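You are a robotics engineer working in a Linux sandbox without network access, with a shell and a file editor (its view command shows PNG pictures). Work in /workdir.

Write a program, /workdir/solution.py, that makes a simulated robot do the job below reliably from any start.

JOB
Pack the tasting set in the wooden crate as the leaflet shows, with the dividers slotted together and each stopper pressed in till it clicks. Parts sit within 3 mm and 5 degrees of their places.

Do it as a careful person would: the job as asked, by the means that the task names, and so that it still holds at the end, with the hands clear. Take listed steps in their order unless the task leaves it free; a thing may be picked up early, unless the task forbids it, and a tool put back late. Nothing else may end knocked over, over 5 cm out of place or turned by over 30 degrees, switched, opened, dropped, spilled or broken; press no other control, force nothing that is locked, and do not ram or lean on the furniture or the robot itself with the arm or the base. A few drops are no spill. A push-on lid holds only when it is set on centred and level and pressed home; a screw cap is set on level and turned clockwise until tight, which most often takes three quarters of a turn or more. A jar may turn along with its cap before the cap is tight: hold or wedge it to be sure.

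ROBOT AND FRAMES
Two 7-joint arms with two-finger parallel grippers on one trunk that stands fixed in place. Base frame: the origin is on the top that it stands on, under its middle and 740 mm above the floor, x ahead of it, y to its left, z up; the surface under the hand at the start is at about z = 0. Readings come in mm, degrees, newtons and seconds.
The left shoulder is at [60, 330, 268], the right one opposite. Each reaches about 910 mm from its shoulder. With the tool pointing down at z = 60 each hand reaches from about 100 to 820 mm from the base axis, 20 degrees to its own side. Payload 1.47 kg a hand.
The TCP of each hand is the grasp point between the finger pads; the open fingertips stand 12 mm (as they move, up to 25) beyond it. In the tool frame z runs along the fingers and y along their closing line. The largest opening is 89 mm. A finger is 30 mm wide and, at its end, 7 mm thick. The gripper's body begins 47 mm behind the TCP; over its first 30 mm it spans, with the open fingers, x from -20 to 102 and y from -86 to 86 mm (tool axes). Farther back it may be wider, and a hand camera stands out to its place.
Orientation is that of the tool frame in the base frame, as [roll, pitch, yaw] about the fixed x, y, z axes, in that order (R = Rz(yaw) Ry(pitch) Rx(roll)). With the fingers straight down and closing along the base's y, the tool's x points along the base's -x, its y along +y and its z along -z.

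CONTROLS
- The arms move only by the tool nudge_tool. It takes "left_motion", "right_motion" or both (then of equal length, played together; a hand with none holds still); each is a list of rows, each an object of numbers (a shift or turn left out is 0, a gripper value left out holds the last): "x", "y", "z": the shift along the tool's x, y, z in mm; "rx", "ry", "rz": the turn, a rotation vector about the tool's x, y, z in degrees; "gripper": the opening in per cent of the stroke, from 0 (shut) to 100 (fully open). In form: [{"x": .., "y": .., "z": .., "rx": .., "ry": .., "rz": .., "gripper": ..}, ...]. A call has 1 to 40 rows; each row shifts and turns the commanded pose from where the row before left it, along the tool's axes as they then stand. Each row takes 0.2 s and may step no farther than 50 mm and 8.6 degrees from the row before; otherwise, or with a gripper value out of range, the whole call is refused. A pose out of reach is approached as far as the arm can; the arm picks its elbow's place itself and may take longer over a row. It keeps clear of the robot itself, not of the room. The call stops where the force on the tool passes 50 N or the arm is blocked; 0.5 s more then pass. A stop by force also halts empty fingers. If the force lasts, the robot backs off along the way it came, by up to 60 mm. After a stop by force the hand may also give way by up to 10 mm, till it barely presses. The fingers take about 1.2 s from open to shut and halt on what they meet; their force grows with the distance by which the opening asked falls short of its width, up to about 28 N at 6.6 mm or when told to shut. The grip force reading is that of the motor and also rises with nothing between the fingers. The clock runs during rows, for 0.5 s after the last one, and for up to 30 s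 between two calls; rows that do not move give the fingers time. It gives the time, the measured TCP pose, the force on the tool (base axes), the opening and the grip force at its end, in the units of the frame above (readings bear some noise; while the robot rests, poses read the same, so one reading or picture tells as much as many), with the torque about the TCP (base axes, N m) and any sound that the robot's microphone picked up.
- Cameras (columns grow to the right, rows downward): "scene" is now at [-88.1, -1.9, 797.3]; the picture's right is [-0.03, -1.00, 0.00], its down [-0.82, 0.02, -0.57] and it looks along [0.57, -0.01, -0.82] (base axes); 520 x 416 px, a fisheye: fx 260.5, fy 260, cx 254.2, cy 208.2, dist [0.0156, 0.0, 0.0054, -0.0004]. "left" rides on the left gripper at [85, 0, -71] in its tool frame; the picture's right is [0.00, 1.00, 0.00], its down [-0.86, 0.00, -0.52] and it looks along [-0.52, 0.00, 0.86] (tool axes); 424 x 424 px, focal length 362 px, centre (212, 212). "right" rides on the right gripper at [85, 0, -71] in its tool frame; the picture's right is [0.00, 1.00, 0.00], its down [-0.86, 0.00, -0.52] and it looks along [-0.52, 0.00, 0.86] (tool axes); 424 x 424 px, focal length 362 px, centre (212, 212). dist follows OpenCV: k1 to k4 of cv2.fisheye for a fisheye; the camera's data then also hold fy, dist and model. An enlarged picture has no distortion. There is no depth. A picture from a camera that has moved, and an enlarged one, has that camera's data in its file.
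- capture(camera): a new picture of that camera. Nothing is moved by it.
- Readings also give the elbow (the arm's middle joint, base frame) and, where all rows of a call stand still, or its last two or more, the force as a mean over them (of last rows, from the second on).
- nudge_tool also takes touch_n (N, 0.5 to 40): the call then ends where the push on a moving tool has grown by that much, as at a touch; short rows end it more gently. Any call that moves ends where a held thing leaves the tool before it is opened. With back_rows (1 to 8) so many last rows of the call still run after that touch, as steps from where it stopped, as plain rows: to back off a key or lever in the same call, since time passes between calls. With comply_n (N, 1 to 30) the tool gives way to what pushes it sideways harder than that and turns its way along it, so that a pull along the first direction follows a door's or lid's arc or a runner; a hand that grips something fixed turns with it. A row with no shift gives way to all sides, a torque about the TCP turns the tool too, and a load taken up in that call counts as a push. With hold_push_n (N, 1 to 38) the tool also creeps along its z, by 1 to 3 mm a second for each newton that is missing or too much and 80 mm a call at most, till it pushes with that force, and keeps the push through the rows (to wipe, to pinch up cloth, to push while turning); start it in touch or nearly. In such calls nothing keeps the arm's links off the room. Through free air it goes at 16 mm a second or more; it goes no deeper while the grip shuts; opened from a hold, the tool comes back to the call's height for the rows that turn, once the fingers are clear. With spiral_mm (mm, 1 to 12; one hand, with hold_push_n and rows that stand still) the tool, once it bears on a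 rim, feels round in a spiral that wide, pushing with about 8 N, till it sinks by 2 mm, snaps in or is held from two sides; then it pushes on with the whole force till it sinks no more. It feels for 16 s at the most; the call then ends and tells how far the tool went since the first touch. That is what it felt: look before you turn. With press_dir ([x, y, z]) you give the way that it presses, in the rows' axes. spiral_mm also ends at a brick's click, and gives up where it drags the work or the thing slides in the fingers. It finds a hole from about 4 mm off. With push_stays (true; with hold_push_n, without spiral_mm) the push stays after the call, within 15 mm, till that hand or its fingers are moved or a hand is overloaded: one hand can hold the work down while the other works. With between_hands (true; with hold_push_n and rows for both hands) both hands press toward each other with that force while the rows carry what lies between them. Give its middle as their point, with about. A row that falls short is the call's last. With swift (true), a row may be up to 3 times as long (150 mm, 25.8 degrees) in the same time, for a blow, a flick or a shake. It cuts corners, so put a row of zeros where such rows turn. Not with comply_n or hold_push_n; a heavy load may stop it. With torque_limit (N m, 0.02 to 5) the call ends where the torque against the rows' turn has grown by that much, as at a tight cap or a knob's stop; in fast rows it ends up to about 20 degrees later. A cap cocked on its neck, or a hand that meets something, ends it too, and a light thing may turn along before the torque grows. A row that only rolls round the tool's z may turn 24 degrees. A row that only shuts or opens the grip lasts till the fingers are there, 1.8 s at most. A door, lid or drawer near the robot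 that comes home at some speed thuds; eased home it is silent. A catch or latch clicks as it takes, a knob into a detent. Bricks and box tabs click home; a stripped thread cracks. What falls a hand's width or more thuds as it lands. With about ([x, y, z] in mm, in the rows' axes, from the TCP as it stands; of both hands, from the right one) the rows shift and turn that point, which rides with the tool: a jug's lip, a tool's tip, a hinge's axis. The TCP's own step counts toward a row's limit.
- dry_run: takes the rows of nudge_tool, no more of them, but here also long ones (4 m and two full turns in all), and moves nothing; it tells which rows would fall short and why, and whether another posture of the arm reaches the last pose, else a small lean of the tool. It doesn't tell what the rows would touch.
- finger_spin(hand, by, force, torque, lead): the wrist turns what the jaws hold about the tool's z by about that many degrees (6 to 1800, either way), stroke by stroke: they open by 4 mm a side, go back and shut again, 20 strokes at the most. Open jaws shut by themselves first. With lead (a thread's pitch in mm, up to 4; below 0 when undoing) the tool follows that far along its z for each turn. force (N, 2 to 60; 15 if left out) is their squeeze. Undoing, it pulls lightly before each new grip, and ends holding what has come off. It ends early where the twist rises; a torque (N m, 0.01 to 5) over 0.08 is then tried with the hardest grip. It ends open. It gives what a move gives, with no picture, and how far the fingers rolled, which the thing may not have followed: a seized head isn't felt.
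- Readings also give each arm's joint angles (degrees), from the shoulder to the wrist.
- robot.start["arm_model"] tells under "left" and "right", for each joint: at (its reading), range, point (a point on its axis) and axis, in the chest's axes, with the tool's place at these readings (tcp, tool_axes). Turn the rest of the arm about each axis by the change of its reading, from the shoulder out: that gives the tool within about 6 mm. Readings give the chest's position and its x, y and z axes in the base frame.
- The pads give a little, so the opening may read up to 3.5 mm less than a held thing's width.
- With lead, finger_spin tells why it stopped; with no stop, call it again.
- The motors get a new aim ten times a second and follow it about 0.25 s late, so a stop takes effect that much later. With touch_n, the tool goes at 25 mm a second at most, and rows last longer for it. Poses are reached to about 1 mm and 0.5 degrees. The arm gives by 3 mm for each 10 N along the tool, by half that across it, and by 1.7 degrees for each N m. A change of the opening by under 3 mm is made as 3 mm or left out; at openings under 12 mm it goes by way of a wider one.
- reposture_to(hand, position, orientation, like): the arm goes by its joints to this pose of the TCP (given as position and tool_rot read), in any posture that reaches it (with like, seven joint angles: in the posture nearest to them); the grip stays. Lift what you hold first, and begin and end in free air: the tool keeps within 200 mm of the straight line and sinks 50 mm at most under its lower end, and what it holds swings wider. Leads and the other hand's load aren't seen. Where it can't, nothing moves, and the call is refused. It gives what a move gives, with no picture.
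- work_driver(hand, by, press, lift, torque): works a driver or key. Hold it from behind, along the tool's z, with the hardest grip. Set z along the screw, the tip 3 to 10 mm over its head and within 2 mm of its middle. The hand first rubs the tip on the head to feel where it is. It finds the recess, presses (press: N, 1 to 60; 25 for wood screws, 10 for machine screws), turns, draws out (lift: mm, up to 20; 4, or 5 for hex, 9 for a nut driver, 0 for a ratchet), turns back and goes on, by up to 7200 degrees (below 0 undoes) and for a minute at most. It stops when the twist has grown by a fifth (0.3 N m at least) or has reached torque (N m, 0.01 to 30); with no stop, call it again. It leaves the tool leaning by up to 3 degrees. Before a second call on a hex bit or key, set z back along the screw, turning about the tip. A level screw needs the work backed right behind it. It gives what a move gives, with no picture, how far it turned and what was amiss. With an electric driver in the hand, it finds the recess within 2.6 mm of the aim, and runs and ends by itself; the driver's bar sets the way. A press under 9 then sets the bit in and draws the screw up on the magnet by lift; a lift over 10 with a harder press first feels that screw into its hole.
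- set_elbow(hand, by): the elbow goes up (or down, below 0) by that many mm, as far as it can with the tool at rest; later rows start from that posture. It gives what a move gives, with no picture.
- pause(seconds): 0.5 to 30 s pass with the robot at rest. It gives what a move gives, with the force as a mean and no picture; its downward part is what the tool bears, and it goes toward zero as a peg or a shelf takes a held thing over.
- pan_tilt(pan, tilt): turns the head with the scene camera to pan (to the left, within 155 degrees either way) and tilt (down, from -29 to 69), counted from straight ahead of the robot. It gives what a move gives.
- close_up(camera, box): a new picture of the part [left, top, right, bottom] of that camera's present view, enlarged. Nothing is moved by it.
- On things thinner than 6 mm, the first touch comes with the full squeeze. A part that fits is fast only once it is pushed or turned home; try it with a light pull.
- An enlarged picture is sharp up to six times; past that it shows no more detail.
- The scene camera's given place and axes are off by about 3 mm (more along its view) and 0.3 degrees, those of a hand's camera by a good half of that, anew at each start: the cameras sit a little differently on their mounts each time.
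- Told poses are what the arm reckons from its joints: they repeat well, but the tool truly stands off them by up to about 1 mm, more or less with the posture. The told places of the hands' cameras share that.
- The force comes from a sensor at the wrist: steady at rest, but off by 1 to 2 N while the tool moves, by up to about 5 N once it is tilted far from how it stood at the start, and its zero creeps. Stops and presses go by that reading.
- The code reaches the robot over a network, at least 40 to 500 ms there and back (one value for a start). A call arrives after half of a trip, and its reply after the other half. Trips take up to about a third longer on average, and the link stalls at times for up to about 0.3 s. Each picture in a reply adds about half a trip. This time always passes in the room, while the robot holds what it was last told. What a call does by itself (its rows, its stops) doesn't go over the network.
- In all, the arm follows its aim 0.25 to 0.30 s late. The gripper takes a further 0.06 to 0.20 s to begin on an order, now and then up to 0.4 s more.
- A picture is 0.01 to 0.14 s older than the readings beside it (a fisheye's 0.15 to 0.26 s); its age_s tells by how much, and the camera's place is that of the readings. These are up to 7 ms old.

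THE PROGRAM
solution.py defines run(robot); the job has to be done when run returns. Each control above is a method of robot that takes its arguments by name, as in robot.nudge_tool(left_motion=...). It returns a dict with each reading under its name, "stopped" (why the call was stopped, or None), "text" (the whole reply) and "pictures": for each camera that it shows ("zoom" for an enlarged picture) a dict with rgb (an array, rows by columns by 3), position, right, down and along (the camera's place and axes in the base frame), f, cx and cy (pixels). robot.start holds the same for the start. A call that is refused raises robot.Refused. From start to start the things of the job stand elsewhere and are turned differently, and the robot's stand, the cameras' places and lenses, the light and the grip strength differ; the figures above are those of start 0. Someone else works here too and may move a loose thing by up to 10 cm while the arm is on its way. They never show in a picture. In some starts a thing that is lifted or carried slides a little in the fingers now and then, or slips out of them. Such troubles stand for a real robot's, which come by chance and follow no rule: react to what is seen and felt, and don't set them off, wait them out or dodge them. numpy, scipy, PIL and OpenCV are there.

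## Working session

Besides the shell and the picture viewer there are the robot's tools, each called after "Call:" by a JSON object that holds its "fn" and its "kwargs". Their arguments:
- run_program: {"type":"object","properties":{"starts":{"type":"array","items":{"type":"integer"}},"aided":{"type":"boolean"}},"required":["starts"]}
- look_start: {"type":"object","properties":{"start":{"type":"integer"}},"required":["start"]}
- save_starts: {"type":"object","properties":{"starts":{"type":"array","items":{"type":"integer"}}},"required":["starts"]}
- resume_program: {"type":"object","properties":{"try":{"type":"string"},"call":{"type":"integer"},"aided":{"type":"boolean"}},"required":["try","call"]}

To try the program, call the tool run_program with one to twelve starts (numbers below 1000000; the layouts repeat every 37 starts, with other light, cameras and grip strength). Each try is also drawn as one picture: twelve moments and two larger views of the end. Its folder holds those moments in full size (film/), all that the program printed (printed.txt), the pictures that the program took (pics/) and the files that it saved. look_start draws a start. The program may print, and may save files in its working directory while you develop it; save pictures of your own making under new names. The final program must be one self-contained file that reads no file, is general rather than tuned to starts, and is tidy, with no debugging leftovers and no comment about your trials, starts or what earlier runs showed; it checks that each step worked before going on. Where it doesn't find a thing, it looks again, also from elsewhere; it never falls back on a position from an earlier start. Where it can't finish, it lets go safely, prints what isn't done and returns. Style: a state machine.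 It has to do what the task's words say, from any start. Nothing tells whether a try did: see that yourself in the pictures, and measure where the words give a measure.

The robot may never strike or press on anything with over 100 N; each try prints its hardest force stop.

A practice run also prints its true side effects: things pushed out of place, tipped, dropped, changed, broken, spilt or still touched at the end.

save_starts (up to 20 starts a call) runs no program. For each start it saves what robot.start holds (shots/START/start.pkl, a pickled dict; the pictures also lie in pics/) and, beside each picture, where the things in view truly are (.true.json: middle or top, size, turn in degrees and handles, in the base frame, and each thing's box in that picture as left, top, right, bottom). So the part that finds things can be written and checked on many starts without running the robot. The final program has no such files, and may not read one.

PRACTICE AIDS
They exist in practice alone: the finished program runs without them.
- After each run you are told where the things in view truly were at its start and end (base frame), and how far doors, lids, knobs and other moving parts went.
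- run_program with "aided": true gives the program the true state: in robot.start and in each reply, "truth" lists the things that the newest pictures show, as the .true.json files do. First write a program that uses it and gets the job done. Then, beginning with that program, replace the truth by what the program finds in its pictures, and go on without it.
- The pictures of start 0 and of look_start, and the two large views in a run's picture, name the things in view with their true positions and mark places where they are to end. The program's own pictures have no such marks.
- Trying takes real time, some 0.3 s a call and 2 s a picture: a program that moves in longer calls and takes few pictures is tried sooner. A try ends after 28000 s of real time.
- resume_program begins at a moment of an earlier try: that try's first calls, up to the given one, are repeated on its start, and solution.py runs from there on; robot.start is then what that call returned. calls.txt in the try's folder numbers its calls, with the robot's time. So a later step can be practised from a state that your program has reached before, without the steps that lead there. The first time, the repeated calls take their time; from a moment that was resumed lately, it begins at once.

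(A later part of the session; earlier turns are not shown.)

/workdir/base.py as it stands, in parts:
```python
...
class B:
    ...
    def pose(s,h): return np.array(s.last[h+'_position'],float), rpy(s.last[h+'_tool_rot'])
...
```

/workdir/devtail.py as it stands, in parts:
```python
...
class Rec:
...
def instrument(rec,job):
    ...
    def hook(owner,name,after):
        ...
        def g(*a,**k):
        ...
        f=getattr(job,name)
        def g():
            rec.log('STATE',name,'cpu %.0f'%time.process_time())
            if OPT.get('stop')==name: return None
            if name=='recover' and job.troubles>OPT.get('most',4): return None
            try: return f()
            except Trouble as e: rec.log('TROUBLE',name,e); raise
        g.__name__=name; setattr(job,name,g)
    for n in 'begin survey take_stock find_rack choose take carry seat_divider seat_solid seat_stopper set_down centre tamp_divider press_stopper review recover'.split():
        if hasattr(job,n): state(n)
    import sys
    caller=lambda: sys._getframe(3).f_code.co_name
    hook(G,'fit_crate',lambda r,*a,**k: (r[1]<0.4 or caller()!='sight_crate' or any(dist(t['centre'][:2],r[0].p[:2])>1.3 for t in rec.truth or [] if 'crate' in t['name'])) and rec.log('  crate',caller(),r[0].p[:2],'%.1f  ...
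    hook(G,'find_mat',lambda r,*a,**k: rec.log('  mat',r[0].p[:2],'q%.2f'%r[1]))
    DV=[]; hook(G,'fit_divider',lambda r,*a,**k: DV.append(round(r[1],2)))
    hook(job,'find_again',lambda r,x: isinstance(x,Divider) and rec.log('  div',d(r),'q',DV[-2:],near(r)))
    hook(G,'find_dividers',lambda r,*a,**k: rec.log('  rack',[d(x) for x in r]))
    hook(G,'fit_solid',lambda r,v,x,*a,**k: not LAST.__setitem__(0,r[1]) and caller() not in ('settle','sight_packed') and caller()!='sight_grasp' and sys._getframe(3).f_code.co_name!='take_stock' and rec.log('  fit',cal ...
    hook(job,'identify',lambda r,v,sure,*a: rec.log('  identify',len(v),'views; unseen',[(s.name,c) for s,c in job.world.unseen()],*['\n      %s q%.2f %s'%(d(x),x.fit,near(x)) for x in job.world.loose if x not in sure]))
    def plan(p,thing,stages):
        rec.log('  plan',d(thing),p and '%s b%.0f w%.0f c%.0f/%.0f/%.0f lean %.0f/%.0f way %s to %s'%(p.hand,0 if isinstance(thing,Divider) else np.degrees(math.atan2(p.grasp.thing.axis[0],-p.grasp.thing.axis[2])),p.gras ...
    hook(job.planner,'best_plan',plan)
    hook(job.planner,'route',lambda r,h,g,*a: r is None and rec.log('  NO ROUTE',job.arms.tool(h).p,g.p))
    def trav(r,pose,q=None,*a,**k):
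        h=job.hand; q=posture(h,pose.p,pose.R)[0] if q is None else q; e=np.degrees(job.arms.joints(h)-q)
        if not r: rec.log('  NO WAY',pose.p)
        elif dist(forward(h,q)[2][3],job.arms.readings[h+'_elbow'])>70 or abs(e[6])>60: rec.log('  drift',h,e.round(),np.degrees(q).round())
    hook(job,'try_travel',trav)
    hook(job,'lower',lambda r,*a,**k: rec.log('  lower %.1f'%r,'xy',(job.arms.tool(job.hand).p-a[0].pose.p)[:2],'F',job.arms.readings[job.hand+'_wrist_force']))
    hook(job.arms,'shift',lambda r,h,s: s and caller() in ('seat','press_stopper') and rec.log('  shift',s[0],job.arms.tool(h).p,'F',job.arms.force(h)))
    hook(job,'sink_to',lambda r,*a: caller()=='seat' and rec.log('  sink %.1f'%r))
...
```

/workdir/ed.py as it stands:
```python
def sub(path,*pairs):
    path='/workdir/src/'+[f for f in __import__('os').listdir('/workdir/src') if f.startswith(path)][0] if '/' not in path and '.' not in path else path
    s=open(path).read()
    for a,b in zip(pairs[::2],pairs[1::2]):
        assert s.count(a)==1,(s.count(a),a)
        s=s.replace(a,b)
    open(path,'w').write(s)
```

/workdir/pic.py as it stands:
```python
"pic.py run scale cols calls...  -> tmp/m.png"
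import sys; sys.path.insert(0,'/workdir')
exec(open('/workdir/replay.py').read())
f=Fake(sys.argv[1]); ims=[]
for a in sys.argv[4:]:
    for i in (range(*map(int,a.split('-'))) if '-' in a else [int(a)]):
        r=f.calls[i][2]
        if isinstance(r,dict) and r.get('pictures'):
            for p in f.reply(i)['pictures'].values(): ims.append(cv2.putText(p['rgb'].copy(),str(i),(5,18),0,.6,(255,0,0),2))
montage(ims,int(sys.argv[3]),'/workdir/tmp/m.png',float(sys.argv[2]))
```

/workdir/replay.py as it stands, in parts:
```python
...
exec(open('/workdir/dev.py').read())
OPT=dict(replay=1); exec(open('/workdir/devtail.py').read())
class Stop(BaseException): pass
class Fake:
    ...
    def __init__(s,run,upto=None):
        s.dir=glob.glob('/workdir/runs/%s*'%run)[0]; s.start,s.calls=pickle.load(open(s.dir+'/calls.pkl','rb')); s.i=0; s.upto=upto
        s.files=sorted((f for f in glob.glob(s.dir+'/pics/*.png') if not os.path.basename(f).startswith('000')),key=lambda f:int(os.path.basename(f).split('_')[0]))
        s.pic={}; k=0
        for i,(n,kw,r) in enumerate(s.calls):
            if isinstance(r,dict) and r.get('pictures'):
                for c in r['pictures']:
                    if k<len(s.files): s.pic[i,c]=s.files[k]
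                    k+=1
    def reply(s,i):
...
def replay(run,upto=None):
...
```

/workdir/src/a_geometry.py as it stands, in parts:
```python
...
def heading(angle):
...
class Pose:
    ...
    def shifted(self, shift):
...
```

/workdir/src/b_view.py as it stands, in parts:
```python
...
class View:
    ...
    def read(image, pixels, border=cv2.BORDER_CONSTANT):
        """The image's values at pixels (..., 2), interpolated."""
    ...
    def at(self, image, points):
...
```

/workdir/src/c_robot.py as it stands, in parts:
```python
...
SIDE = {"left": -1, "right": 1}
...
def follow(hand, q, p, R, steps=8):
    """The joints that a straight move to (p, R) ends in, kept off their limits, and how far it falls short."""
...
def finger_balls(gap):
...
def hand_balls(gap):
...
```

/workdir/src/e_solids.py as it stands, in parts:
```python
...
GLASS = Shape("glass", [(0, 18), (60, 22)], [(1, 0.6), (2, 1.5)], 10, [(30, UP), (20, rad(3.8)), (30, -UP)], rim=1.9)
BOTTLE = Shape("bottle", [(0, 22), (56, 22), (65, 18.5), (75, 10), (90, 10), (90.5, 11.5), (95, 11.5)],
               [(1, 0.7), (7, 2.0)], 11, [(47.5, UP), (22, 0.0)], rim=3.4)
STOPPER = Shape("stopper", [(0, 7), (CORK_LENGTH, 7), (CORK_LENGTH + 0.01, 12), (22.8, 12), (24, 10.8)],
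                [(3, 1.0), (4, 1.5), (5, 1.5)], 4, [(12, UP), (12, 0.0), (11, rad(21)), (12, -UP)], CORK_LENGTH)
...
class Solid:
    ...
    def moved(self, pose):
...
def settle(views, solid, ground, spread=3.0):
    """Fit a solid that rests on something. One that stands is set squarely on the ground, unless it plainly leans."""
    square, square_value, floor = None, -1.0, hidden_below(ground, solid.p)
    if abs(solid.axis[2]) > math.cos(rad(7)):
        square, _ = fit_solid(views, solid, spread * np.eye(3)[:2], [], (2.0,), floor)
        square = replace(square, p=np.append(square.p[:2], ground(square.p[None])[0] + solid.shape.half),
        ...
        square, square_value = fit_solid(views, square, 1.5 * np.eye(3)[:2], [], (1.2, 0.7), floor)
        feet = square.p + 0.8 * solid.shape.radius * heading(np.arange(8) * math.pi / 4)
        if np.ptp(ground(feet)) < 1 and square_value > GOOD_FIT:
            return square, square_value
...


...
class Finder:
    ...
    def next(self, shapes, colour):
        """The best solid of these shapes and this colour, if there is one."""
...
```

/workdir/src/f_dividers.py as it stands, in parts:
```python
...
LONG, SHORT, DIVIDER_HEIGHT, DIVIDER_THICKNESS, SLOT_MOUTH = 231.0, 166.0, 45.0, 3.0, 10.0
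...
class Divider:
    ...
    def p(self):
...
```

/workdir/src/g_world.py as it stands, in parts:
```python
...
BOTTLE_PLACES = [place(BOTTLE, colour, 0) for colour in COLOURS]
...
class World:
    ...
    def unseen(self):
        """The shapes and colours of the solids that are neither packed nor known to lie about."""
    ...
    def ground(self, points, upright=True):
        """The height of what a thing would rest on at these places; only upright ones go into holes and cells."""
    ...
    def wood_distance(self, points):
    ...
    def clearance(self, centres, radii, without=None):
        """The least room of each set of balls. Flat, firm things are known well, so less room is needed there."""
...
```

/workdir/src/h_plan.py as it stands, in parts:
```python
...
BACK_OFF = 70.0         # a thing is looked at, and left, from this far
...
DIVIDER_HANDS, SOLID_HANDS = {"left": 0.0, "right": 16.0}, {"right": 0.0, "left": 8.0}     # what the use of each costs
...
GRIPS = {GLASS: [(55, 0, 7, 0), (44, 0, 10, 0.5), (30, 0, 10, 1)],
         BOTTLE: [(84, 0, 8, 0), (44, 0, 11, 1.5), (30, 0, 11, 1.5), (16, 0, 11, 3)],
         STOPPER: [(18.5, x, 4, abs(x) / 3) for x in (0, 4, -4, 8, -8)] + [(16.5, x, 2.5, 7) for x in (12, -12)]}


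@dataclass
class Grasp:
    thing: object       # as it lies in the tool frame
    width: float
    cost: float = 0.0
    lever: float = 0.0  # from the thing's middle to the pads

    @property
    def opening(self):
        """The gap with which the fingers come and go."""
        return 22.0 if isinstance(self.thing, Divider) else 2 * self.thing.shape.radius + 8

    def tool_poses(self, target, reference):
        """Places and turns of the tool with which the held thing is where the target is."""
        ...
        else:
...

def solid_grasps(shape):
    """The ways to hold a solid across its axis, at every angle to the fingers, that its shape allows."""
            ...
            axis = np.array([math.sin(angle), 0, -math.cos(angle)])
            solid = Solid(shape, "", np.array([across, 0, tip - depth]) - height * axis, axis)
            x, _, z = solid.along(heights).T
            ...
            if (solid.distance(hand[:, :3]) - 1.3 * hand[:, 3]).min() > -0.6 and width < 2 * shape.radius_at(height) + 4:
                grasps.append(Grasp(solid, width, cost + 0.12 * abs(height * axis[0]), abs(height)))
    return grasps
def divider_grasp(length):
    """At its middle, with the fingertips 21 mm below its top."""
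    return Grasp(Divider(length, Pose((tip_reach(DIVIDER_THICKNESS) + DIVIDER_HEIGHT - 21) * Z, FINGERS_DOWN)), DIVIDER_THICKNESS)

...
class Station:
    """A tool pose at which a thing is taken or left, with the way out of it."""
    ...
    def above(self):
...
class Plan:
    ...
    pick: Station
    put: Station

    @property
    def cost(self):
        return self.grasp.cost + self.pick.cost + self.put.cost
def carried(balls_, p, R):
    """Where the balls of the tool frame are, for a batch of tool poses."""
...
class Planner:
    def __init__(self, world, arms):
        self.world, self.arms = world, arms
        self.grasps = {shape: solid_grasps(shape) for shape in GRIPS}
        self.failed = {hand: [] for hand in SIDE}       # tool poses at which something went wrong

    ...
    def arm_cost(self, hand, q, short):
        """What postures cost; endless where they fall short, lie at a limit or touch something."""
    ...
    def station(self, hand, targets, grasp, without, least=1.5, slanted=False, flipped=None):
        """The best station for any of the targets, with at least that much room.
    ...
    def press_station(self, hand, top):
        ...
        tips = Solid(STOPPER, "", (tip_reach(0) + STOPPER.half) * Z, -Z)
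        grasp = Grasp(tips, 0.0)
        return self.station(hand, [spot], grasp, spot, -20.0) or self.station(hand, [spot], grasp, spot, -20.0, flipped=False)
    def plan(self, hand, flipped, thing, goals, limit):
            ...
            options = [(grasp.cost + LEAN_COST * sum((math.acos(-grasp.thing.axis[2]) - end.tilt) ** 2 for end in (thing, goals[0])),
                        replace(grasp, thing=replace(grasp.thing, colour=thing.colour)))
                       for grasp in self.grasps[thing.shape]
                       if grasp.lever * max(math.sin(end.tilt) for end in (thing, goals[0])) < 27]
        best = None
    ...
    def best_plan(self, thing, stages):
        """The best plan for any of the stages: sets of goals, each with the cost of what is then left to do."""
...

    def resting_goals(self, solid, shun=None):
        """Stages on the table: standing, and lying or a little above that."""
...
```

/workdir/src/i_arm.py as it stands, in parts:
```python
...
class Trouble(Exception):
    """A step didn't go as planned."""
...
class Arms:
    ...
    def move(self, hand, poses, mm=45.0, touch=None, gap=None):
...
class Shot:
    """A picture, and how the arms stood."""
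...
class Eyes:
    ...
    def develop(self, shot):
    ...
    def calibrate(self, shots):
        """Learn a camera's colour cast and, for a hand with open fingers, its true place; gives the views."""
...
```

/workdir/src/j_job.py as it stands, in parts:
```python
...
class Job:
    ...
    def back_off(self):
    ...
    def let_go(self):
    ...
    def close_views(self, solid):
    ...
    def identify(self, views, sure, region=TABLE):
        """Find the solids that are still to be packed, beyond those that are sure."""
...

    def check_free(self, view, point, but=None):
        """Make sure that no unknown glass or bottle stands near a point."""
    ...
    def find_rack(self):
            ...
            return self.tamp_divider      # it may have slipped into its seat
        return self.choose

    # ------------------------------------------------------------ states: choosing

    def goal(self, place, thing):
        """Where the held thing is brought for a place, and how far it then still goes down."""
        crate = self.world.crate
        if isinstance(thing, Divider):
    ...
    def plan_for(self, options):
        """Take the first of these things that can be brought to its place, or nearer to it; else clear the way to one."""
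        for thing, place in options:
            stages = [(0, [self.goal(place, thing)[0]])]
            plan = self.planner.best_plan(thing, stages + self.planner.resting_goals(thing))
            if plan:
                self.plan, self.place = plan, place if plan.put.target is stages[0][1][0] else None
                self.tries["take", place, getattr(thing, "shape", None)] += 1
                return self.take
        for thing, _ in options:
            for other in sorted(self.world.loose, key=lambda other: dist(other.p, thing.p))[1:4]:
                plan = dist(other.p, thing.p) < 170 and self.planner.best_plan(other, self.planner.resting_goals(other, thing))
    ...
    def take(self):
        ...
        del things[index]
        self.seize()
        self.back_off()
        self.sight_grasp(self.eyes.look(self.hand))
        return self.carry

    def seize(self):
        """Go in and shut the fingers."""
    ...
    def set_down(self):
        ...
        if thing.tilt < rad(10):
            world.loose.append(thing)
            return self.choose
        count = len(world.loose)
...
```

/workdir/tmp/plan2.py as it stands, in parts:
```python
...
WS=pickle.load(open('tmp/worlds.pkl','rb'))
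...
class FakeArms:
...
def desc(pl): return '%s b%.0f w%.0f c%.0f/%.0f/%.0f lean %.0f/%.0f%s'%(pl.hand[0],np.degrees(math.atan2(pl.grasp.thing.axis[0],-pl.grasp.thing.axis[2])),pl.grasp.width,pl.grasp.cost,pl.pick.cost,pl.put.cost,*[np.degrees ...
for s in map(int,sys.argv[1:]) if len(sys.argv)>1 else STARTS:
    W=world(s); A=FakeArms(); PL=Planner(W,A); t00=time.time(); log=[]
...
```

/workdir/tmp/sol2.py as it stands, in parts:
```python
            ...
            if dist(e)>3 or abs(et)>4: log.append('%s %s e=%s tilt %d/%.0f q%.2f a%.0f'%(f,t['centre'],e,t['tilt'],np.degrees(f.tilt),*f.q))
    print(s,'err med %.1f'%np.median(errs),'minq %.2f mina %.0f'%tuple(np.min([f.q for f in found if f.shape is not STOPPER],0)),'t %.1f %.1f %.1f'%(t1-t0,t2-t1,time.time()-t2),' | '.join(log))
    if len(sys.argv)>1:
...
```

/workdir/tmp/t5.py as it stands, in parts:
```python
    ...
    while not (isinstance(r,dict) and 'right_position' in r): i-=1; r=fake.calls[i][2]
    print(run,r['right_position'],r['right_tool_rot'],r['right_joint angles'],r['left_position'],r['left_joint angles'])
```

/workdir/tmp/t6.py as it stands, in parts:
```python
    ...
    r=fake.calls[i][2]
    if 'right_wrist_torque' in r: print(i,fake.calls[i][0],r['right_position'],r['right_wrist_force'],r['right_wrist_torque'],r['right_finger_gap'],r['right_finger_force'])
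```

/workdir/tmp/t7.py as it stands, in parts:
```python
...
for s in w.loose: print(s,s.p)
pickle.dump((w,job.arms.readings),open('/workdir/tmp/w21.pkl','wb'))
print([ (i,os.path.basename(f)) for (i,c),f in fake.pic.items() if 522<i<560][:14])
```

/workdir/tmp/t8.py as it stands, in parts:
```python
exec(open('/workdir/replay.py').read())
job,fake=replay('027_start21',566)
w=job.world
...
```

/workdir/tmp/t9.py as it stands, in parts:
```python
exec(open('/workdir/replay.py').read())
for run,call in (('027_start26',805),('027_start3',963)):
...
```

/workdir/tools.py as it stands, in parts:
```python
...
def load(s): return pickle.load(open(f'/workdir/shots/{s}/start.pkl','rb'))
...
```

```bash
cd /workdir && cat > tmp/e11.py <<'EOF'
from ed import sub
sub('h','''BOTTLE: [(84, 0, 8, 0), (44, 0, 11, 1.5), (30, 0, 11, 1.5), (16, 0, 11, 3)],''',
'''BOTTLE: [(84, 0, 8, 0), (44, 0, 11, 1.5), (37, 0, 11, 2), (16, 0, 11, 3)],''',
'''for x in (12, -12)]}
''','''for x in (12, -12)]}
MOST_LEVER = {GLASS: 27.0, BOTTLE: 12.0, STOPPER: 12.0}     # held farther beside its middle, it may swing in the fingers
''',
'''    put: Station

''','''    put: Station
    dragged: bool = False

''',
'''                        replace(grasp, thing=replace(grasp.thing, colour=thing.colour)))
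                       for grasp in self.grasps[thing.shape]
                       if grasp.lever * max(math.sin(end.tilt) for end in (thing, goals[0])) < 27]''',
'''                        grasp) for grasp in self.grasps[thing.shape, thing.colour]
                       if grasp.lever * max(math.sin(end.tilt) for end in (thing, goals[0])) < MOST_LEVER[thing.shape]]''',
'''        self.grasps = {shape: solid_grasps(shape) for shape in GRIPS}
''','''        self.grasps = {kind: solid_grasps(*kind) for kind in world.unseen()}
''',
'def solid_grasps(shape):','def solid_grasps(shape, colour):',
'Solid(shape, "", np.array([across','Solid(shape, colour, np.array([across',
'''    def resting_goals(self''','''    def drag_plan(self, solid):
        """The best way to draw a solid along the table, out of a tight place; for that, any grasp will do."""
        world, plans = self.world, []
        shifts = np.concatenate([length * heading(np.radians(np.arange(0, 360, 30))) for length in (50, 90)])
        ways = shifts[:, None] * np.linspace(0.15, 1, 6)[:, None]
        skin = solid.skin() + ways[:, :, None]
        space = np.minimum(world.room(skin, 0.0, solid, 70.0), world.wood_distance(skin)).min(-1)
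        free = (space.min(1) > 0) & (world.ground(skin).max((1, 2)) <= world.ground(solid.skin()).max())
        for (hand, extra), grasp in product(SOLID_HANDS.items(), self.grasps[solid.shape, solid.colour]):
            if pick := self.station(hand, [solid], grasp, solid, slanted=True, flipped=False):
                R = np.tile(pick.pose.R, (len(shifts), 1, 1))
                room = world.clearance(*carried(hand_balls(grasp.opening), pick.pose.p + ways, R[:, None]), solid).min(1)
                q, short = follow(hand, np.tile(pick.q, (len(shifts), 1)), pick.above.p + shifts, R, 3)
                cost = np.where(free & (room > 1), extra + self.arm_cost(hand, q, short) - 0.4 * space[:, -1], np.inf)
                i = cost.argmin()
                put = Station(replace(solid, p=solid.p + shifts[i]), pick.pose.shifted(shifts[i]), pick.way, q[i], cost[i])
                plans += [Plan(hand, grasp, pick, put, dragged=True)] * int(cost[i] < np.inf)
        return min(plans, key=lambda plan: plan.cost, default=None)

    def resting_goals(self''')
sub('e','0.8 * solid.shape.radius * heading(np.arange(8) * math.pi / 4)','1.5 * solid.shape.radius * heading(np.arange(8) * math.pi / 4)')
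sub('j','''        for thing, _ in options:
            for other in sorted''','''        for thing, place in options:
            if isinstance(thing, Solid) and self.tries["drag", place] < 3 and (plan := self.planner.drag_plan(thing)):
                self.plan, self.place = plan, None
                self.tries["drag", place] += 1
                return self.take
            for other in sorted''',
'''        self.seize()
        self.back_off()
''','''        self.seize()
        if plan.dragged:
            return self.drag
        self.back_off()
''',
'''            return self.choose
        count = len(world.loose)
        self.identify(self.close_views(thing), world.loose, (thing.p[:2] - 100, thing.p[:2] + 100))
        if len(world.loose) == count:
            raise Trouble(f"the {thing} has rolled away")
        return self.choose
''','''        else:
            self.find_near(thing)
        return self.choose

    def drag(self):
        """Draw the held solid along the table, bearing a little of its weight."""
        arms, plan = self.arms, self.plan
        start = arms.tool(self.hand).shifted(2 * Z)
        arms.move(self.hand, [start, start.shifted((plan.put.target.p - plan.pick.target.p) * [1, 1, 0])], 8.0, 8.0)
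        tool = arms.tool(self.hand)
        thing, self.exit = self.grasp.thing.moved(tool), tool.shifted(BACK_OFF * plan.pick.way)
        self.let_go()
        self.find_near(thing)
        return self.choose
''',
'''    def check_free(self''','''    def find_near(self, solid):
        """Find a solid that was left lying, and may have rolled."""
        count = len(self.world.loose)
        self.identify(self.close_views(solid), self.world.loose, (solid.p[:2] - 100, solid.p[:2] + 100))
        if len(self.world.loose) == count:
            raise Trouble(f"the {solid} has rolled away")

    def check_free(self''',
'''            world.loose.append(thing)
        else:''','''            world.loose.append(thing)
        else:''')
sub('/workdir/devtail.py',"set_down centre","set_down drag centre",
"    hook(job.planner,'route'","    hook(job.planner,'drag_plan',lambda p,t: plan(p,t,0))\n    hook(job.planner,'route'")
EOF
python3 tmp/e11.py && cat > tmp/plan3.py <<'EOF'
exec(open('/workdir/tmp/plan2.py').read().split('for s in map')[0])
for s in map(int,sys.argv[1:]) if len(sys.argv)>1 else WS:
    W=world(s); A=FakeArms(); PL=Planner(W,A)
    for x in [x for x in W.loose if x.shape is BOTTLE and x.tilt>.2]:
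        pl=next(p for p in BOTTLE_PLACES if p.colour==x.colour); g=pl.moved(W.crate); g=replace(g,p=g.p+Z)
        t=time.time(); p=PL.best_plan(x,[(0,[g])]+PL.resting_goals(x)); t1=time.time(); d=None if p else PL.drag_plan(x)
        print(s,x,x.p,x.axis,p and (desc(p),p.grasp.lever,p.put.target.axis),d and (desc(d),d.grasp.lever,d.put.target.p),'%.1f %.1f'%(t1-t,time.time()-t1))
EOF
python3 tmp/plan3.py; cat > tmp/t10.py <<'EOF'
exec(open('/workdir/tmp/plan2.py').read().split('for s in map')[0])
W,r=pickle.load(open('/workdir/tmp/w21.pkl','rb')) if 0 else (None,None)
exec(open('/workdir/replay.py').read())
job,fake=replay('027_start21',334); w=job.world
x=[s for s in w.loose if s.shape is BOTTLE and s.colour=='blue'][0]
d=job.planner.drag_plan(x); print(desc(d),d.grasp.lever,d.pick.pose.R[:,2],d.put.target.p)
EOF
python3 tmp/t10.py
```

```text
stopped: end 334Traceback (most recent call last):
  File "/workdir/tmp/plan3.py", line 6, in <module>
    t=time.time(); p=PL.best_plan(x,[(0,[g])]+PL.resting_goals(x)); t1=time.time(); d=None if p else PL.drag_plan(x)
                     ~~~~~~~~~~~~^^^^^^^^^^^^^^^^^^^^^^^^^^^^^^^^^
  File "/workdir/src/h_plan.py", line 190, in best_plan
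    plan = self.plan(hand, flipped, thing, goals, least - later - extra)
  File "/workdir/src/h_plan.py", line 170, in plan
    grasp) for grasp in self.grasps[thing.shape, thing.colour]
                        ~~~~~~~~~~~^^^^^^^^^^^^^^^^^^^^^^^^^^^
KeyError: (<__main__.Shape object at 0x7fae61830b90>, 'green')
Traceback (most recent call last):
  File "/workdir/tmp/t10.py", line 6, in <module>
    d=job.planner.drag_plan(x); print(desc(d),d.grasp.lever,d.pick.pose.R[:,2],d.put.target.p)
                                      ~~~~^^^
  File "<string>", line 13, in desc
AttributeError: 'NoneType' object has no attribute 'hand'
```

```bash
cd /workdir && cat > tmp/e12.py <<'EOF'
from ed import sub
sub('h','''        self.grasps = {kind: solid_grasps(*kind) for kind in world.unseen()}
''','','def solid_grasps(','@lru_cache(None)\ndef solid_grasps(',
'self.grasps[thing.shape, thing.colour]','solid_grasps(thing.shape, thing.colour)',
'self.grasps[solid.shape, solid.colour]','solid_grasps(solid.shape, solid.colour)')
EOF
python3 tmp/e12.py; python3 tmp/plan3.py; cat >> tmp/t10.py <<'EOF'
EOF
cat > tmp/t10.py <<'EOF'
exec(open('/workdir/tmp/plan2.py').read().split('for s in map')[0])
exec(open('/workdir/replay.py').read())
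job,fake=replay('027_start21',334); w=job.world
x=[s for s in w.loose if s.shape is BOTTLE and s.colour=='blue'][0]
print(x.p,x.axis)
for g in solid_grasps(BOTTLE,'blue'):
    p,R=g.tool_poses(x,Y); k=R[:,2,2]<0.04
    if k.any():
        c=w.clearance(*carried(np.vstack([hand_balls(g.opening),finger_balls(g.width)]),p[k],R[k]),x)
        if c.max()>-6: print(g.lever,round(np.degrees(math.atan2(g.thing.axis[0],-g.thing.axis[2]))),g.opening,c.round(0))
EOF
python3 tmp/t10.py
```

```text
42 green bottle [ 571.5 -252.9   22. ] [ 1. -0.  0.] ('r b90 w44 c2/4/4 lean 1/0', np.float64(3.5), array([0., 1., 0.])) None 1.9 0.0
44 blue bottle [ 411.8 -350.4   23. ] [-0.1 -1.   0. ] ('r b120 w44 c3/16/8 lean 32/30', np.float64(10.5), array([-0., -1.,  0.])) None 2.5 0.0
44 orange bottle [ 206.  -340.6   19.2] [-0.1 -1.   0. ] ('r b60 w44 c2/15/18 lean 29/60', np.float64(3.5), array([0., 0., 1.])) None 4.2 0.0
47 blue bottle [ 326.8 -396.6   25.5] [-0.1 -1.   0.1] ('r b75 w44 c3/14/25 lean 18/75 along', np.float64(10.5), array([0., 0., 1.])) None 3.6 0.0
48 blue bottle [ 374.2 -443.6   25.1] [ 0.1 -1.   0.1] ('r b75 w44 c3/14/25 lean 19/75 along', np.float64(10.5), array([0., 0., 1.])) None 3.3 0.0
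48 orange bottle [ 298.3 -445.1   27.4] [ 0.1 -1.   0.1] ('l b105 w44 c3/14/5 lean 23/15', np.float64(10.5), array([-0., -1.,  0.])) None 5.3 0.0
55 blue bottle [ 326.9 -431.9   27.4] [-0.1 -1.   0.2] ('r b75 w44 c3/11/25 lean 6/75', np.float64(10.5), array([0., 0., 1.])) None 4.4 0.0
55 green bottle [ 466.6 -444.1   22.1] [ 0. -1.  0.] ('r b45 w44 c2/18/12 lean 45/45 along', np.float64(3.5), array([0., 0., 1.])) None 1.8 0.0
55 orange bottle [ 185.4 -435.8   18. ] [-0.3 -1.   0. ] ('r b75 w44 c2/6/25 lean 12/75', np.float64(3.5), array([0., 0., 1.])) None 2.8 0.0
56 green bottle [ 497.  -424.9   21. ] [ 0.1 -1.   0. ] ('r b60 w44 c2/6/18 lean 27/60', np.float64(3.5), array([0., 0., 1.])) None 2.1 0.0
56 orange bottle [ 272.4 -425.8   20.6] [-0. -1.  0.] ('r b75 w44 c2/10/25 lean 13/75', np.float64(3.5), array([0., 0., 1.])) None 3.7 0.0
57 orange bottle [ 143.5 -223.3   20.4] [-1.   0.2 -0. ] ('r b-105 w44 c2/8/6 lean 14/15 along', np.float64(3.5), array([0., 1., 0.])) None 4.8 0.0
58 blue bottle [ 515.  -288.4   21.8] [1.  0.1 0. ] None None 1.7 0.9
58 green bottle [ 515.3 -381.    22.4] [ 1. -0. -0.] ('r b60 w44 c2/7/18 lean 31/60', np.float64(3.5), array([0., 0., 1.])) None 1.2 0.0
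58 orange bottle [ 215.9 -474.5   21.8] [-0. -1.  0.] ('r b90 w44 c2/10/4 lean 15/0 along', np.float64(3.5), array([-0., -1.,  0.])) None 3.5 0.0
63 blue bottle [ 565.4 -341.4   21. ] [1.  0.1 0. ] ('r b75 w44 c3/4/25 lean 13/75', np.float64(10.5), array([0., 0., 1.])) None 1.2 0.0
65 green bottle [ 561.3 -174.2   21.8] [1. 0. 0.] ('r b75 w44 c3/5/25 lean 15/75', np.float64(10.5), array([0., 0., 1.])) None 1.8 0.0
stopped: end 334
[ 517.9 -289.6   21.9] [1.  0.1 0.1]
3.5 -120 52.0 [  -4.  -17.  -42.  -59.  -74. -156. -224. -357. -172.  -74.  -59.  -42.  -17.]
3.5 -105 52.0 [  -6.   -8.  -34.  -53.  -62. -144. -220. -220. -144.  -62.  -53.  -34.  -11.]
3.5 -90 52.0 [ -10.   -3.  -22.  -43.  -57. -136. -215. -215. -136.  -57.  -43.  -24.  -17.]
3.5 90 52.0 [-215. -136.  -77.  -61.  -42.  -18.  -10.   -3.  -22.  -43.  -57. -136. -215.]
3.5 105 52.0 [-220. -144.  -62.  -53.  -39.  -21.   -6.   -8.  -34.  -53.  -62. -144. -220.]
3.5 120 52.0 [-357. -172.  -74.  -59.  -42.  -17.   -4.  -17.  -42.  -59.  -74. -156. -224.]
3.5 135 52.0 [-197. -101.  -63.  -47.  -22.   -4.  -22.  -47.  -63. -101. -171.]
10.5 -120 52.0 [  -3.  -19.  -44.  -61.  -76. -158. -226. -373. -173.  -76.  -61.  -44.  -19.]
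10.5 -105 52.0 [  -3.   -9.  -36.  -54.  -64. -145. -221. -221. -145.  -64.  -54.  -36.   -9.]
10.5 -90 52.0 [  -8.   -2.  -24.  -45.  -58. -138. -217. -217. -138.  -58.  -45.  -24.  -13.]
10.5 -75 52.0 [ -16.   -6.  -29.  -48.  -58. -134. -212. -212. -134.  -58.  -48.  -34.  -22.]
10.5 75 52.0 [-212. -134.  -60.  -49.  -33.  -22.  -16.   -6.  -29.  -48.  -58. -134. -212.]
10.5 90 52.0 [-217. -138.  -76.  -61.  -41.  -18.   -8.   -2.  -24.  -45.  -58. -138. -217.]
10.5 105 52.0 [-221. -145.  -64.  -54.  -36.  -20.   -3.   -9.  -36.  -54.  -64. -145. -221.]
10.5 120 52.0 [-373. -173.  -76.  -61.  -44.  -19.   -3.  -19.  -44.  -61.  -76. -158. -226.]
10.5 135 52.0 [-199. -103.  -65.  -49.  -24.   -5.  -24.  -49.  -65. -103. -173.]
31.5 -120 52.0 [  -1.  -24.  -50.  -67.  -82. -163. -231. -378. -179.  -82.  -67.  -50.  -24.]
31.5 -105 52.0 [  -1.  -15.  -41.  -60.  -69. -151. -227. -232. -151.  -69.  -60.  -41.  -15.]
31.5 -90 52.0 [  -1.   -2.  -29.  -50.  -64. -143. -222. -222. -143.  -64.  -50.  -29.   -4.]
31.5 -75 52.0 [  -1.   -8.  -35.  -53.  -64. -140. -218. -218. -140.  -64.  -53.  -35.  -11.]
31.5 75 52.0 [-218. -140.  -64.  -53.  -35.  -11.   -1.   -8.  -35.  -53.  -64. -140. -218.]
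31.5 90 52.0 [-222. -143.  -67.  -57.  -38.  -15.   -1.   -2.  -29.  -50.  -64. -143. -222.]
31.5 105 52.0 [-232. -151.  -69.  -60.  -41.  -15.   -1.  -15.  -41.  -60.  -69. -151. -227.]
31.5 120 52.0 [-378. -179.  -82.  -67.  -50.  -24.   -1.  -24.  -50.  -67.  -82. -163. -231.]
```

```bash
cd /workdir && cat > tmp/e13.py <<'EOF'
from ed import sub
sub('h','''(37, 0, 11, 2), (16, 0, 11, 3)],''','''(37, 0, 11, 2), (16, 0, 11, 3), (84, 8, 6, 9), (84, -8, 6, 9)],''',
'''    width: float
    cost: float = 0.0
    lever: float = 0.0  # from the thing's middle to the pads

    @property
    def opening(self):
        """The gap with which the fingers come and go."""
        return 22.0 if isinstance(self.thing, Divider) else 2 * self.thing.shape.radius + 8
''','''    width: float
    opening: float      # the gap with which the fingers come and go
    cost: float = 0.0
    lever: float = 0.0  # from the thing's middle to the pads
''',
'Grasp(solid, width, cost + 0.12','Grasp(solid, width, 2 * shape.radius + 8, cost + 0.12',
'FINGERS_DOWN)), DIVIDER_THICKNESS)','FINGERS_DOWN)), DIVIDER_THICKNESS, 22.0)',
'Grasp(tips, 0.0)','Grasp(tips, 0.0, 32.0)',
'''            if pick := self.station(hand, [solid], grasp''','''            grasp = replace(grasp, opening=grasp.width + 8)
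            if pick := self.station(hand, [solid], grasp''')
EOF
python3 tmp/e13.py; cat > tmp/t10.py <<'EOF'
exec(open('/workdir/tmp/plan2.py').read().split('for s in map')[0])
exec(open('/workdir/replay.py').read())
job,fake=replay('027_start21',334); w=job.world
x=[s for s in w.loose if s.shape is BOTTLE and s.colour=='blue'][0]
for g in solid_grasps(BOTTLE,'blue'):
    if g.lever<35: continue
    g=replace(g,opening=g.width+8)
    p,R=g.tool_poses(x,Y); k=R[:,2,2]<0.04
    if k.any():
        c=w.clearance(*carried(np.vstack([hand_balls(g.opening),finger_balls(g.width)]),p[k],R[k]),x)
        if c.max()>-6: print(g.lever,round(np.degrees(math.atan2(g.thing.axis[0],-g.thing.axis[2]))),g.opening,c.round(0))
d=job.planner.drag_plan(x); print(desc(d),d.grasp.lever,d.pick.pose.R[:,2],d.put.target.p)
EOF
python3 tmp/t10.py
```

```text
stopped: end 334
36.5 -120 31.0 [ -16.   -5.   -0.  -18.  -27. -108. -180. -188. -120.  -50.  -41.  -33.  -25.]
36.5 -105 31.0 [ -23.  -11.    9.   -9.  -18.  -97. -176. -176.  -97.  -62.  -51.  -41.  -32.]
36.5 -90 31.0 [ -32.  -15.    7.   -4.   -9.  -91. -171. -171.  -91.  -74.  -64.  -53.  -43.]
36.5 -75 31.0 [ -37.  -18.    3.    2.   -6.  -90. -166. -166. -107.  -84.  -75.  -66.  -52.]
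36.5 75 31.0 [-166. -107.  -84.  -75.  -66.  -52.  -37.  -18.    0.   -2.   -6.  -90. -166.]
36.5 90 31.0 [-171.  -91.  -72.  -64.  -53.  -43.  -32.  -15.    7.   -4.   -9.  -91. -171.]
36.5 105 31.0 [-176.  -97.  -72.  -72.  -58.  -32.  -23.  -11.    9.   -9.  -18.  -97. -176.]
36.5 120 31.0 [-188. -120.  -59.  -45.  -35.  -28.  -16.   -5.   -0.  -18.  -27. -108. -180.]
r b105 w23 c13/10/-7 lean 35/35 along 36.5 [ 0.3  0.5 -0.8] [ 561.2 -314.6   21.9]
```

```bash
cd /workdir && awk -F/ '($1+0>=165 && $1+0<=260)' runs/026_start7/log.txt | grep -v "^ " | sed 's/  */ /g' | cut -c1-220 | head -30; python3 - <<'EOF'
import pickle
s,c=pickle.load(open('/workdir/runs/026_start7/calls.pkl','rb'))
print([(i,k.get('camera')) for i,(n,k,r) in enumerate(c[:260]) if i>165 and n in('capture','close_up')])
for i in (174,176,230):
  for t in c[i][2].get('truth',[]):
    if 'divider' in t['name']: print(i,{k:v for k,v in t.items() if k!='box'})
EOF
```

```text
165/299 STATE choose cpu 26
165/299 plan long divider [445.1 397.8 9. ] yaw -90.2 left b0 w3 c0/7/0 lean 0/0 way [0. 0. 1.] to long divider [394.9 129.6 63. ] yaw -90.0
165/299 STATE take cpu 26
171/304 div long divider [444.7 397.8 9. ] yaw -90.1 q [0.36, 0.44] err [-0.3 -0.2 -0.5] tilt 0
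175/312 gap 2.9
176/313 TROUBLE take stopped in row 5 (left hand): the held thing left the tool; the commanded pose is now the measured one
176/313 STATE recover cpu 26
179/316 STATE survey cpu 26
184/326 REPOSTURE left
186/326 crate find_crate [367.9 128.8] -90.2 q0.64 [array([366., 130.])]
186/326 mat [356.6 129.4] q0.34
217/376 crate survey [367.8 129.1] -90.2 q0.63 [array([366., 130.])]
217/376 STATE take_stock cpu 32
217/376 identify 8 views; unseen []
217/376 STATE find_rack cpu 34
223/392 REPOSTURE right
238/426 rack ['short divider [365.3 388.6 9. ] yaw -89.8', 'short divider [325.2 388.5 9. ] yaw -89.5', 'short divider [285.6 389.1 9. ] yaw -89.4']
238/426 STATE tamp_divider cpu 35
243/437 gap 0.0
245/443 lower -7.9 xy [-0.1 0.2] F [-0.2, -0.1, 0.1]
247/446 TROUBLE tamp_divider the long divider isn't in its seat
247/446 STATE recover cpu 35
248/447 STATE survey cpu 35
254/459 REPOSTURE left
256/459 crate find_crate [367.9 128.9] -90.1 q0.64 [array([366., 130.])]
256/459 mat [356.6 129.5] q0.35
[(169, 'left'), (170, 'scene'), (184, 'scene'), (185, 'scene'), (190, 'right'), (195, 'right'), (200, 'right'), (205, 'right'), (210, 'right'), (216, 'right'), (223, 'scene'), (230, 'left'), (237, 'left'), (254, 'scene'), (255, 'scene')]
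174 {'name': 'long divider', 'centre': [338.0, 130.0, 38.0], 'size': [231.0, 3.0, 45.0], 'yaw': -90.0, 'tilt': 0, 'foot_top_z': [15.0, 60.0]}
174 {'name': 'long divider', 'centre': [444.0, 398.0, 32.0], 'size': [231.0, 3.0, 45.0], 'yaw': -90.0, 'tilt': 0, 'foot_top_z': [9.0, 54.0]}
174 {'name': 'short divider', 'centre': [285.0, 390.0, 32.0], 'size': [166.0, 3.0, 45.0], 'yaw': -90.0, 'tilt': 0, 'foot_top_z': [9.0, 54.0]}
174 {'name': 'short divider', 'centre': [325.0, 390.0, 32.0], 'size': [166.0, 3.0, 45.0], 'yaw': -90.0, 'tilt': 0, 'foot_top_z': [9.0, 54.0]}
174 {'name': 'short divider', 'centre': [365.0, 390.0, 32.0], 'size': [166.0, 3.0, 45.0], 'yaw': -90.0, 'tilt': 0, 'foot_top_z': [9.0, 54.0]}
176 {'name': 'long divider', 'centre': [338.0, 130.0, 38.0], 'size': [231.0, 3.0, 45.0], 'yaw': -90.0, 'tilt': 0, 'foot_top_z': [15.0, 60.0]}
176 {'name': 'long divider', 'centre': [468.0, 398.0, 19.0], 'size': [231.0, 3.0, 45.0], 'yaw': -90.0, 'tilt': 114, 'foot_top_z': [9.0, 30.0]}
176 {'name': 'short divider', 'centre': [285.0, 390.0, 32.0], 'size': [166.0, 3.0, 45.0], 'yaw': -90.0, 'tilt': 0, 'foot_top_z': [9.0, 54.0]}
176 {'name': 'short divider', 'centre': [325.0, 390.0, 32.0], 'size': [166.0, 3.0, 45.0], 'yaw': -90.0, 'tilt': 0, 'foot_top_z': [9.0, 54.0]}
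176 {'name': 'short divider', 'centre': [365.0, 390.0, 32.0], 'size': [166.0, 3.0, 45.0], 'yaw': -90.0, 'tilt': 0, 'foot_top_z': [9.0, 54.0]}
230 {'name': 'long divider', 'centre': [338.0, 130.0, 38.0], 'size': [231.0, 3.0, 45.0], 'yaw': -90.0, 'tilt': 0, 'foot_top_z': [15.0, 60.0]}
230 {'name': 'long divider', 'centre': [468.0, 398.0, 19.0], 'size': [231.0, 3.0, 45.0], 'yaw': -90.0, 'tilt': 114, 'foot_top_z': [9.0, 30.0]}
230 {'name': 'short divider', 'centre': [285.0, 390.0, 32.0], 'size': [166.0, 3.0, 45.0], 'yaw': -90.0, 'tilt': 0, 'foot_top_z': [9.0, 54.0]}
230 {'name': 'short divider', 'centre': [325.0, 390.0, 32.0], 'size': [166.0, 3.0, 45.0], 'yaw': -90.0, 'tilt': 0, 'foot_top_z': [9.0, 54.0]}
230 {'name': 'short divider', 'centre': [365.0, 390.0, 32.0], 'size': [166.0, 3.0, 45.0], 'yaw': -90.0, 'tilt': 0, 'foot_top_z': [9.0, 54.0]}
```

```bash
cd /workdir && python3 pic.py 026_start7 1.2 3 223 230 237
```

```text
(no output)
```

View /workdir/tmp/m.png

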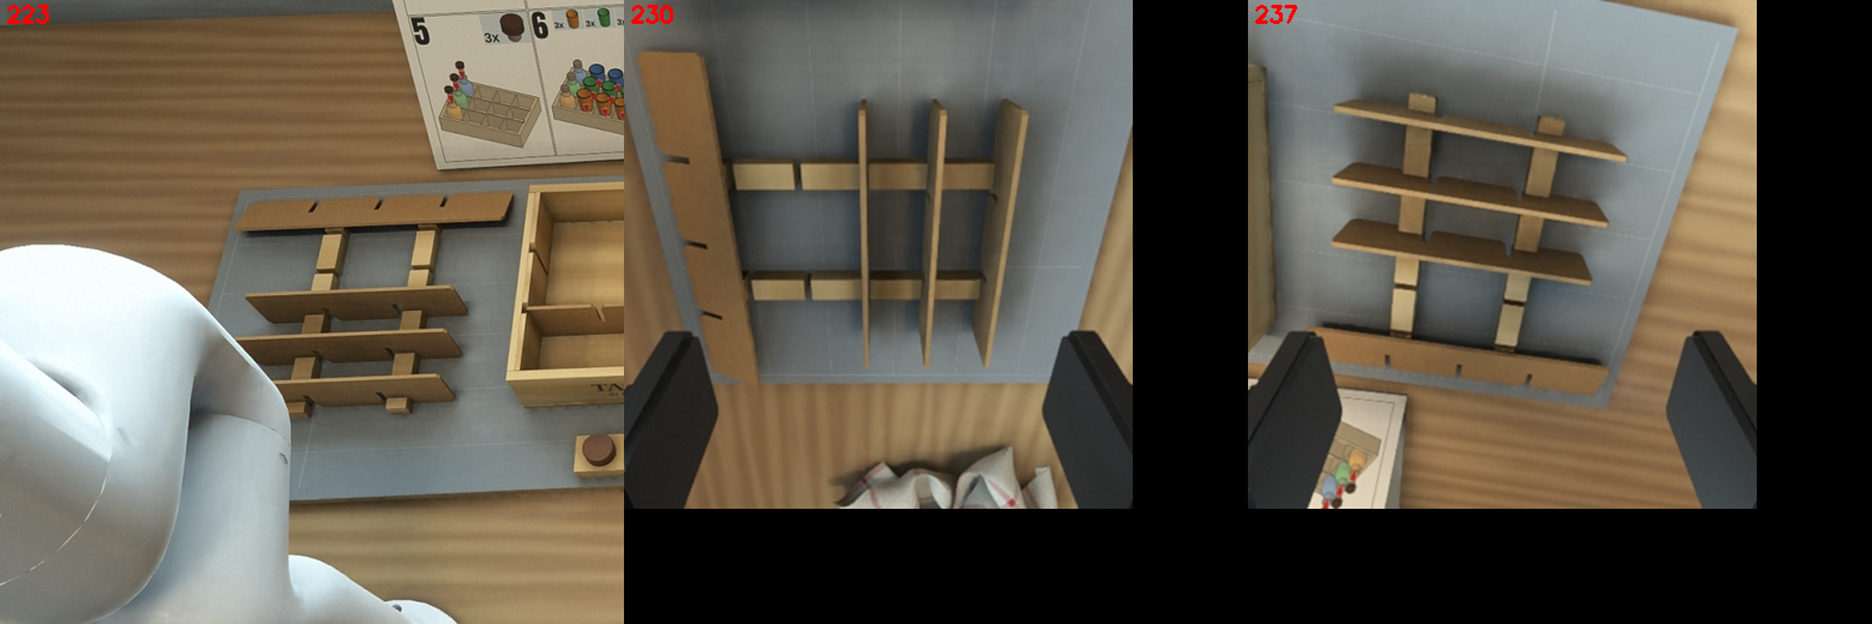

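```bash
cd /workdir
cat > tmp/t11.py <<'EOF'
exec(open('/workdir/replay.py').read())
def load_views(run,idx,job,fake):
    out=[]
    for i in idx:
        r=fake.reply(i); cam=fake.calls[i][1]['camera']; pic=list(r['pictures'].values())[0]
        j=i
        while not (isinstance(fake.calls[j][2],dict) and 'left_position' in fake.calls[j][2]): j-=1
        st=fake.calls[j][2]
        out.append(job.eyes.develop(Shot(cam,pic,{h:np.radians(st[h+'_joint angles']) for h in SIDE},{h:tool(st,h) for h in SIDE},{h:st[h+'_finger_gap'] for h in SIDE})))
    return out
if __name__=='__main__':
    job,fake=replay('026_start7',120)
    vs=load_views('026_start7',[230,237],job,fake); w=job.world
    print(w.mat.p,w.rack.p)
    k=4; xs=np.arange(-70,70,1/k); ys=np.arange(-120,120,1/k)
    G=np.stack(np.meshgrid(ys,xs),-1)[...,::-1]
    ims=[]
    for v in vs:
        P_=w.rack.out(np.dstack([G,np.full(G.shape[:2],12.)]))
        im=v.at(v.rgb,P_).copy()
        for t in range(-120,120,20): im[:8,int((t+120)*k)]=(255,0,0)
        for t in range(-60,70,20): im[int((t+70)*k),:12]=(255,0,0)
        ims.append(im)
    Image.fromarray(np.hstack(ims)).save('/workdir/tmp/m.png')
EOF
python3 tmp/t11.py
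```

```text
stopped: diverged at 54: nudge_tool was pause 54
[356.8 129.3   0. ] [5000.    0.    0.]
```

View /workdir/tmp/m.png

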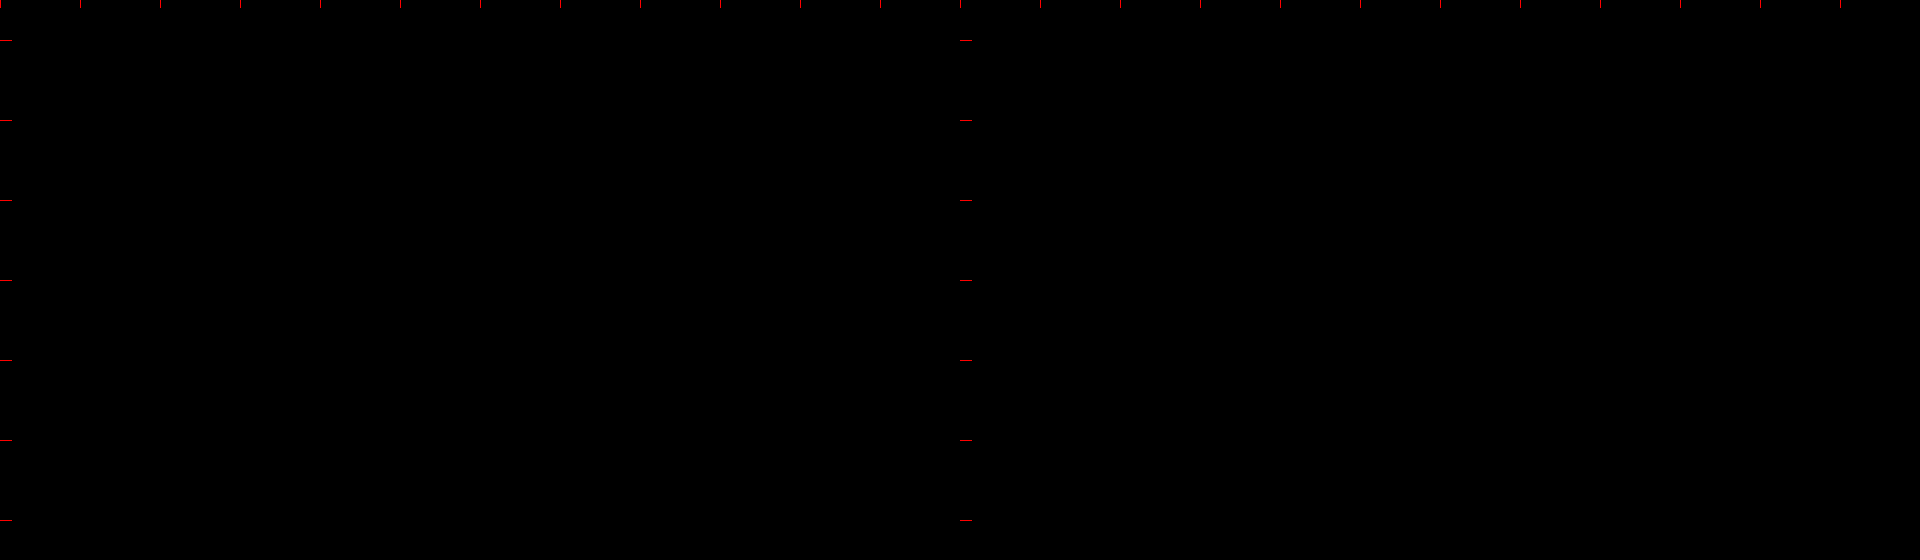

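```bash
cd /workdir && python3 - <<'EOF'
s=open('tmp/t11.py').read()
s=s.replace("def load_views(run,idx,job,fake):","def load_shots(idx,fake):").replace("job.eyes.develop(Shot(","(Shot(")
s=s.replace("vs=load_views('026_start7',[230,237],job,fake); w=job.world","vs=job.eyes.calibrate(load_shots([230,237],fake)); w=job.world; w.rack=Pose(w.mat.out([-265,0,9]),w.mat.R)")
open('tmp/t11.py','w').write(s)
EOF
python3 tmp/t11.py
```

```text
stopped: diverged at 54: nudge_tool was pause 54
[356.8 129.3   0. ] [356.9 394.3   9. ]
```

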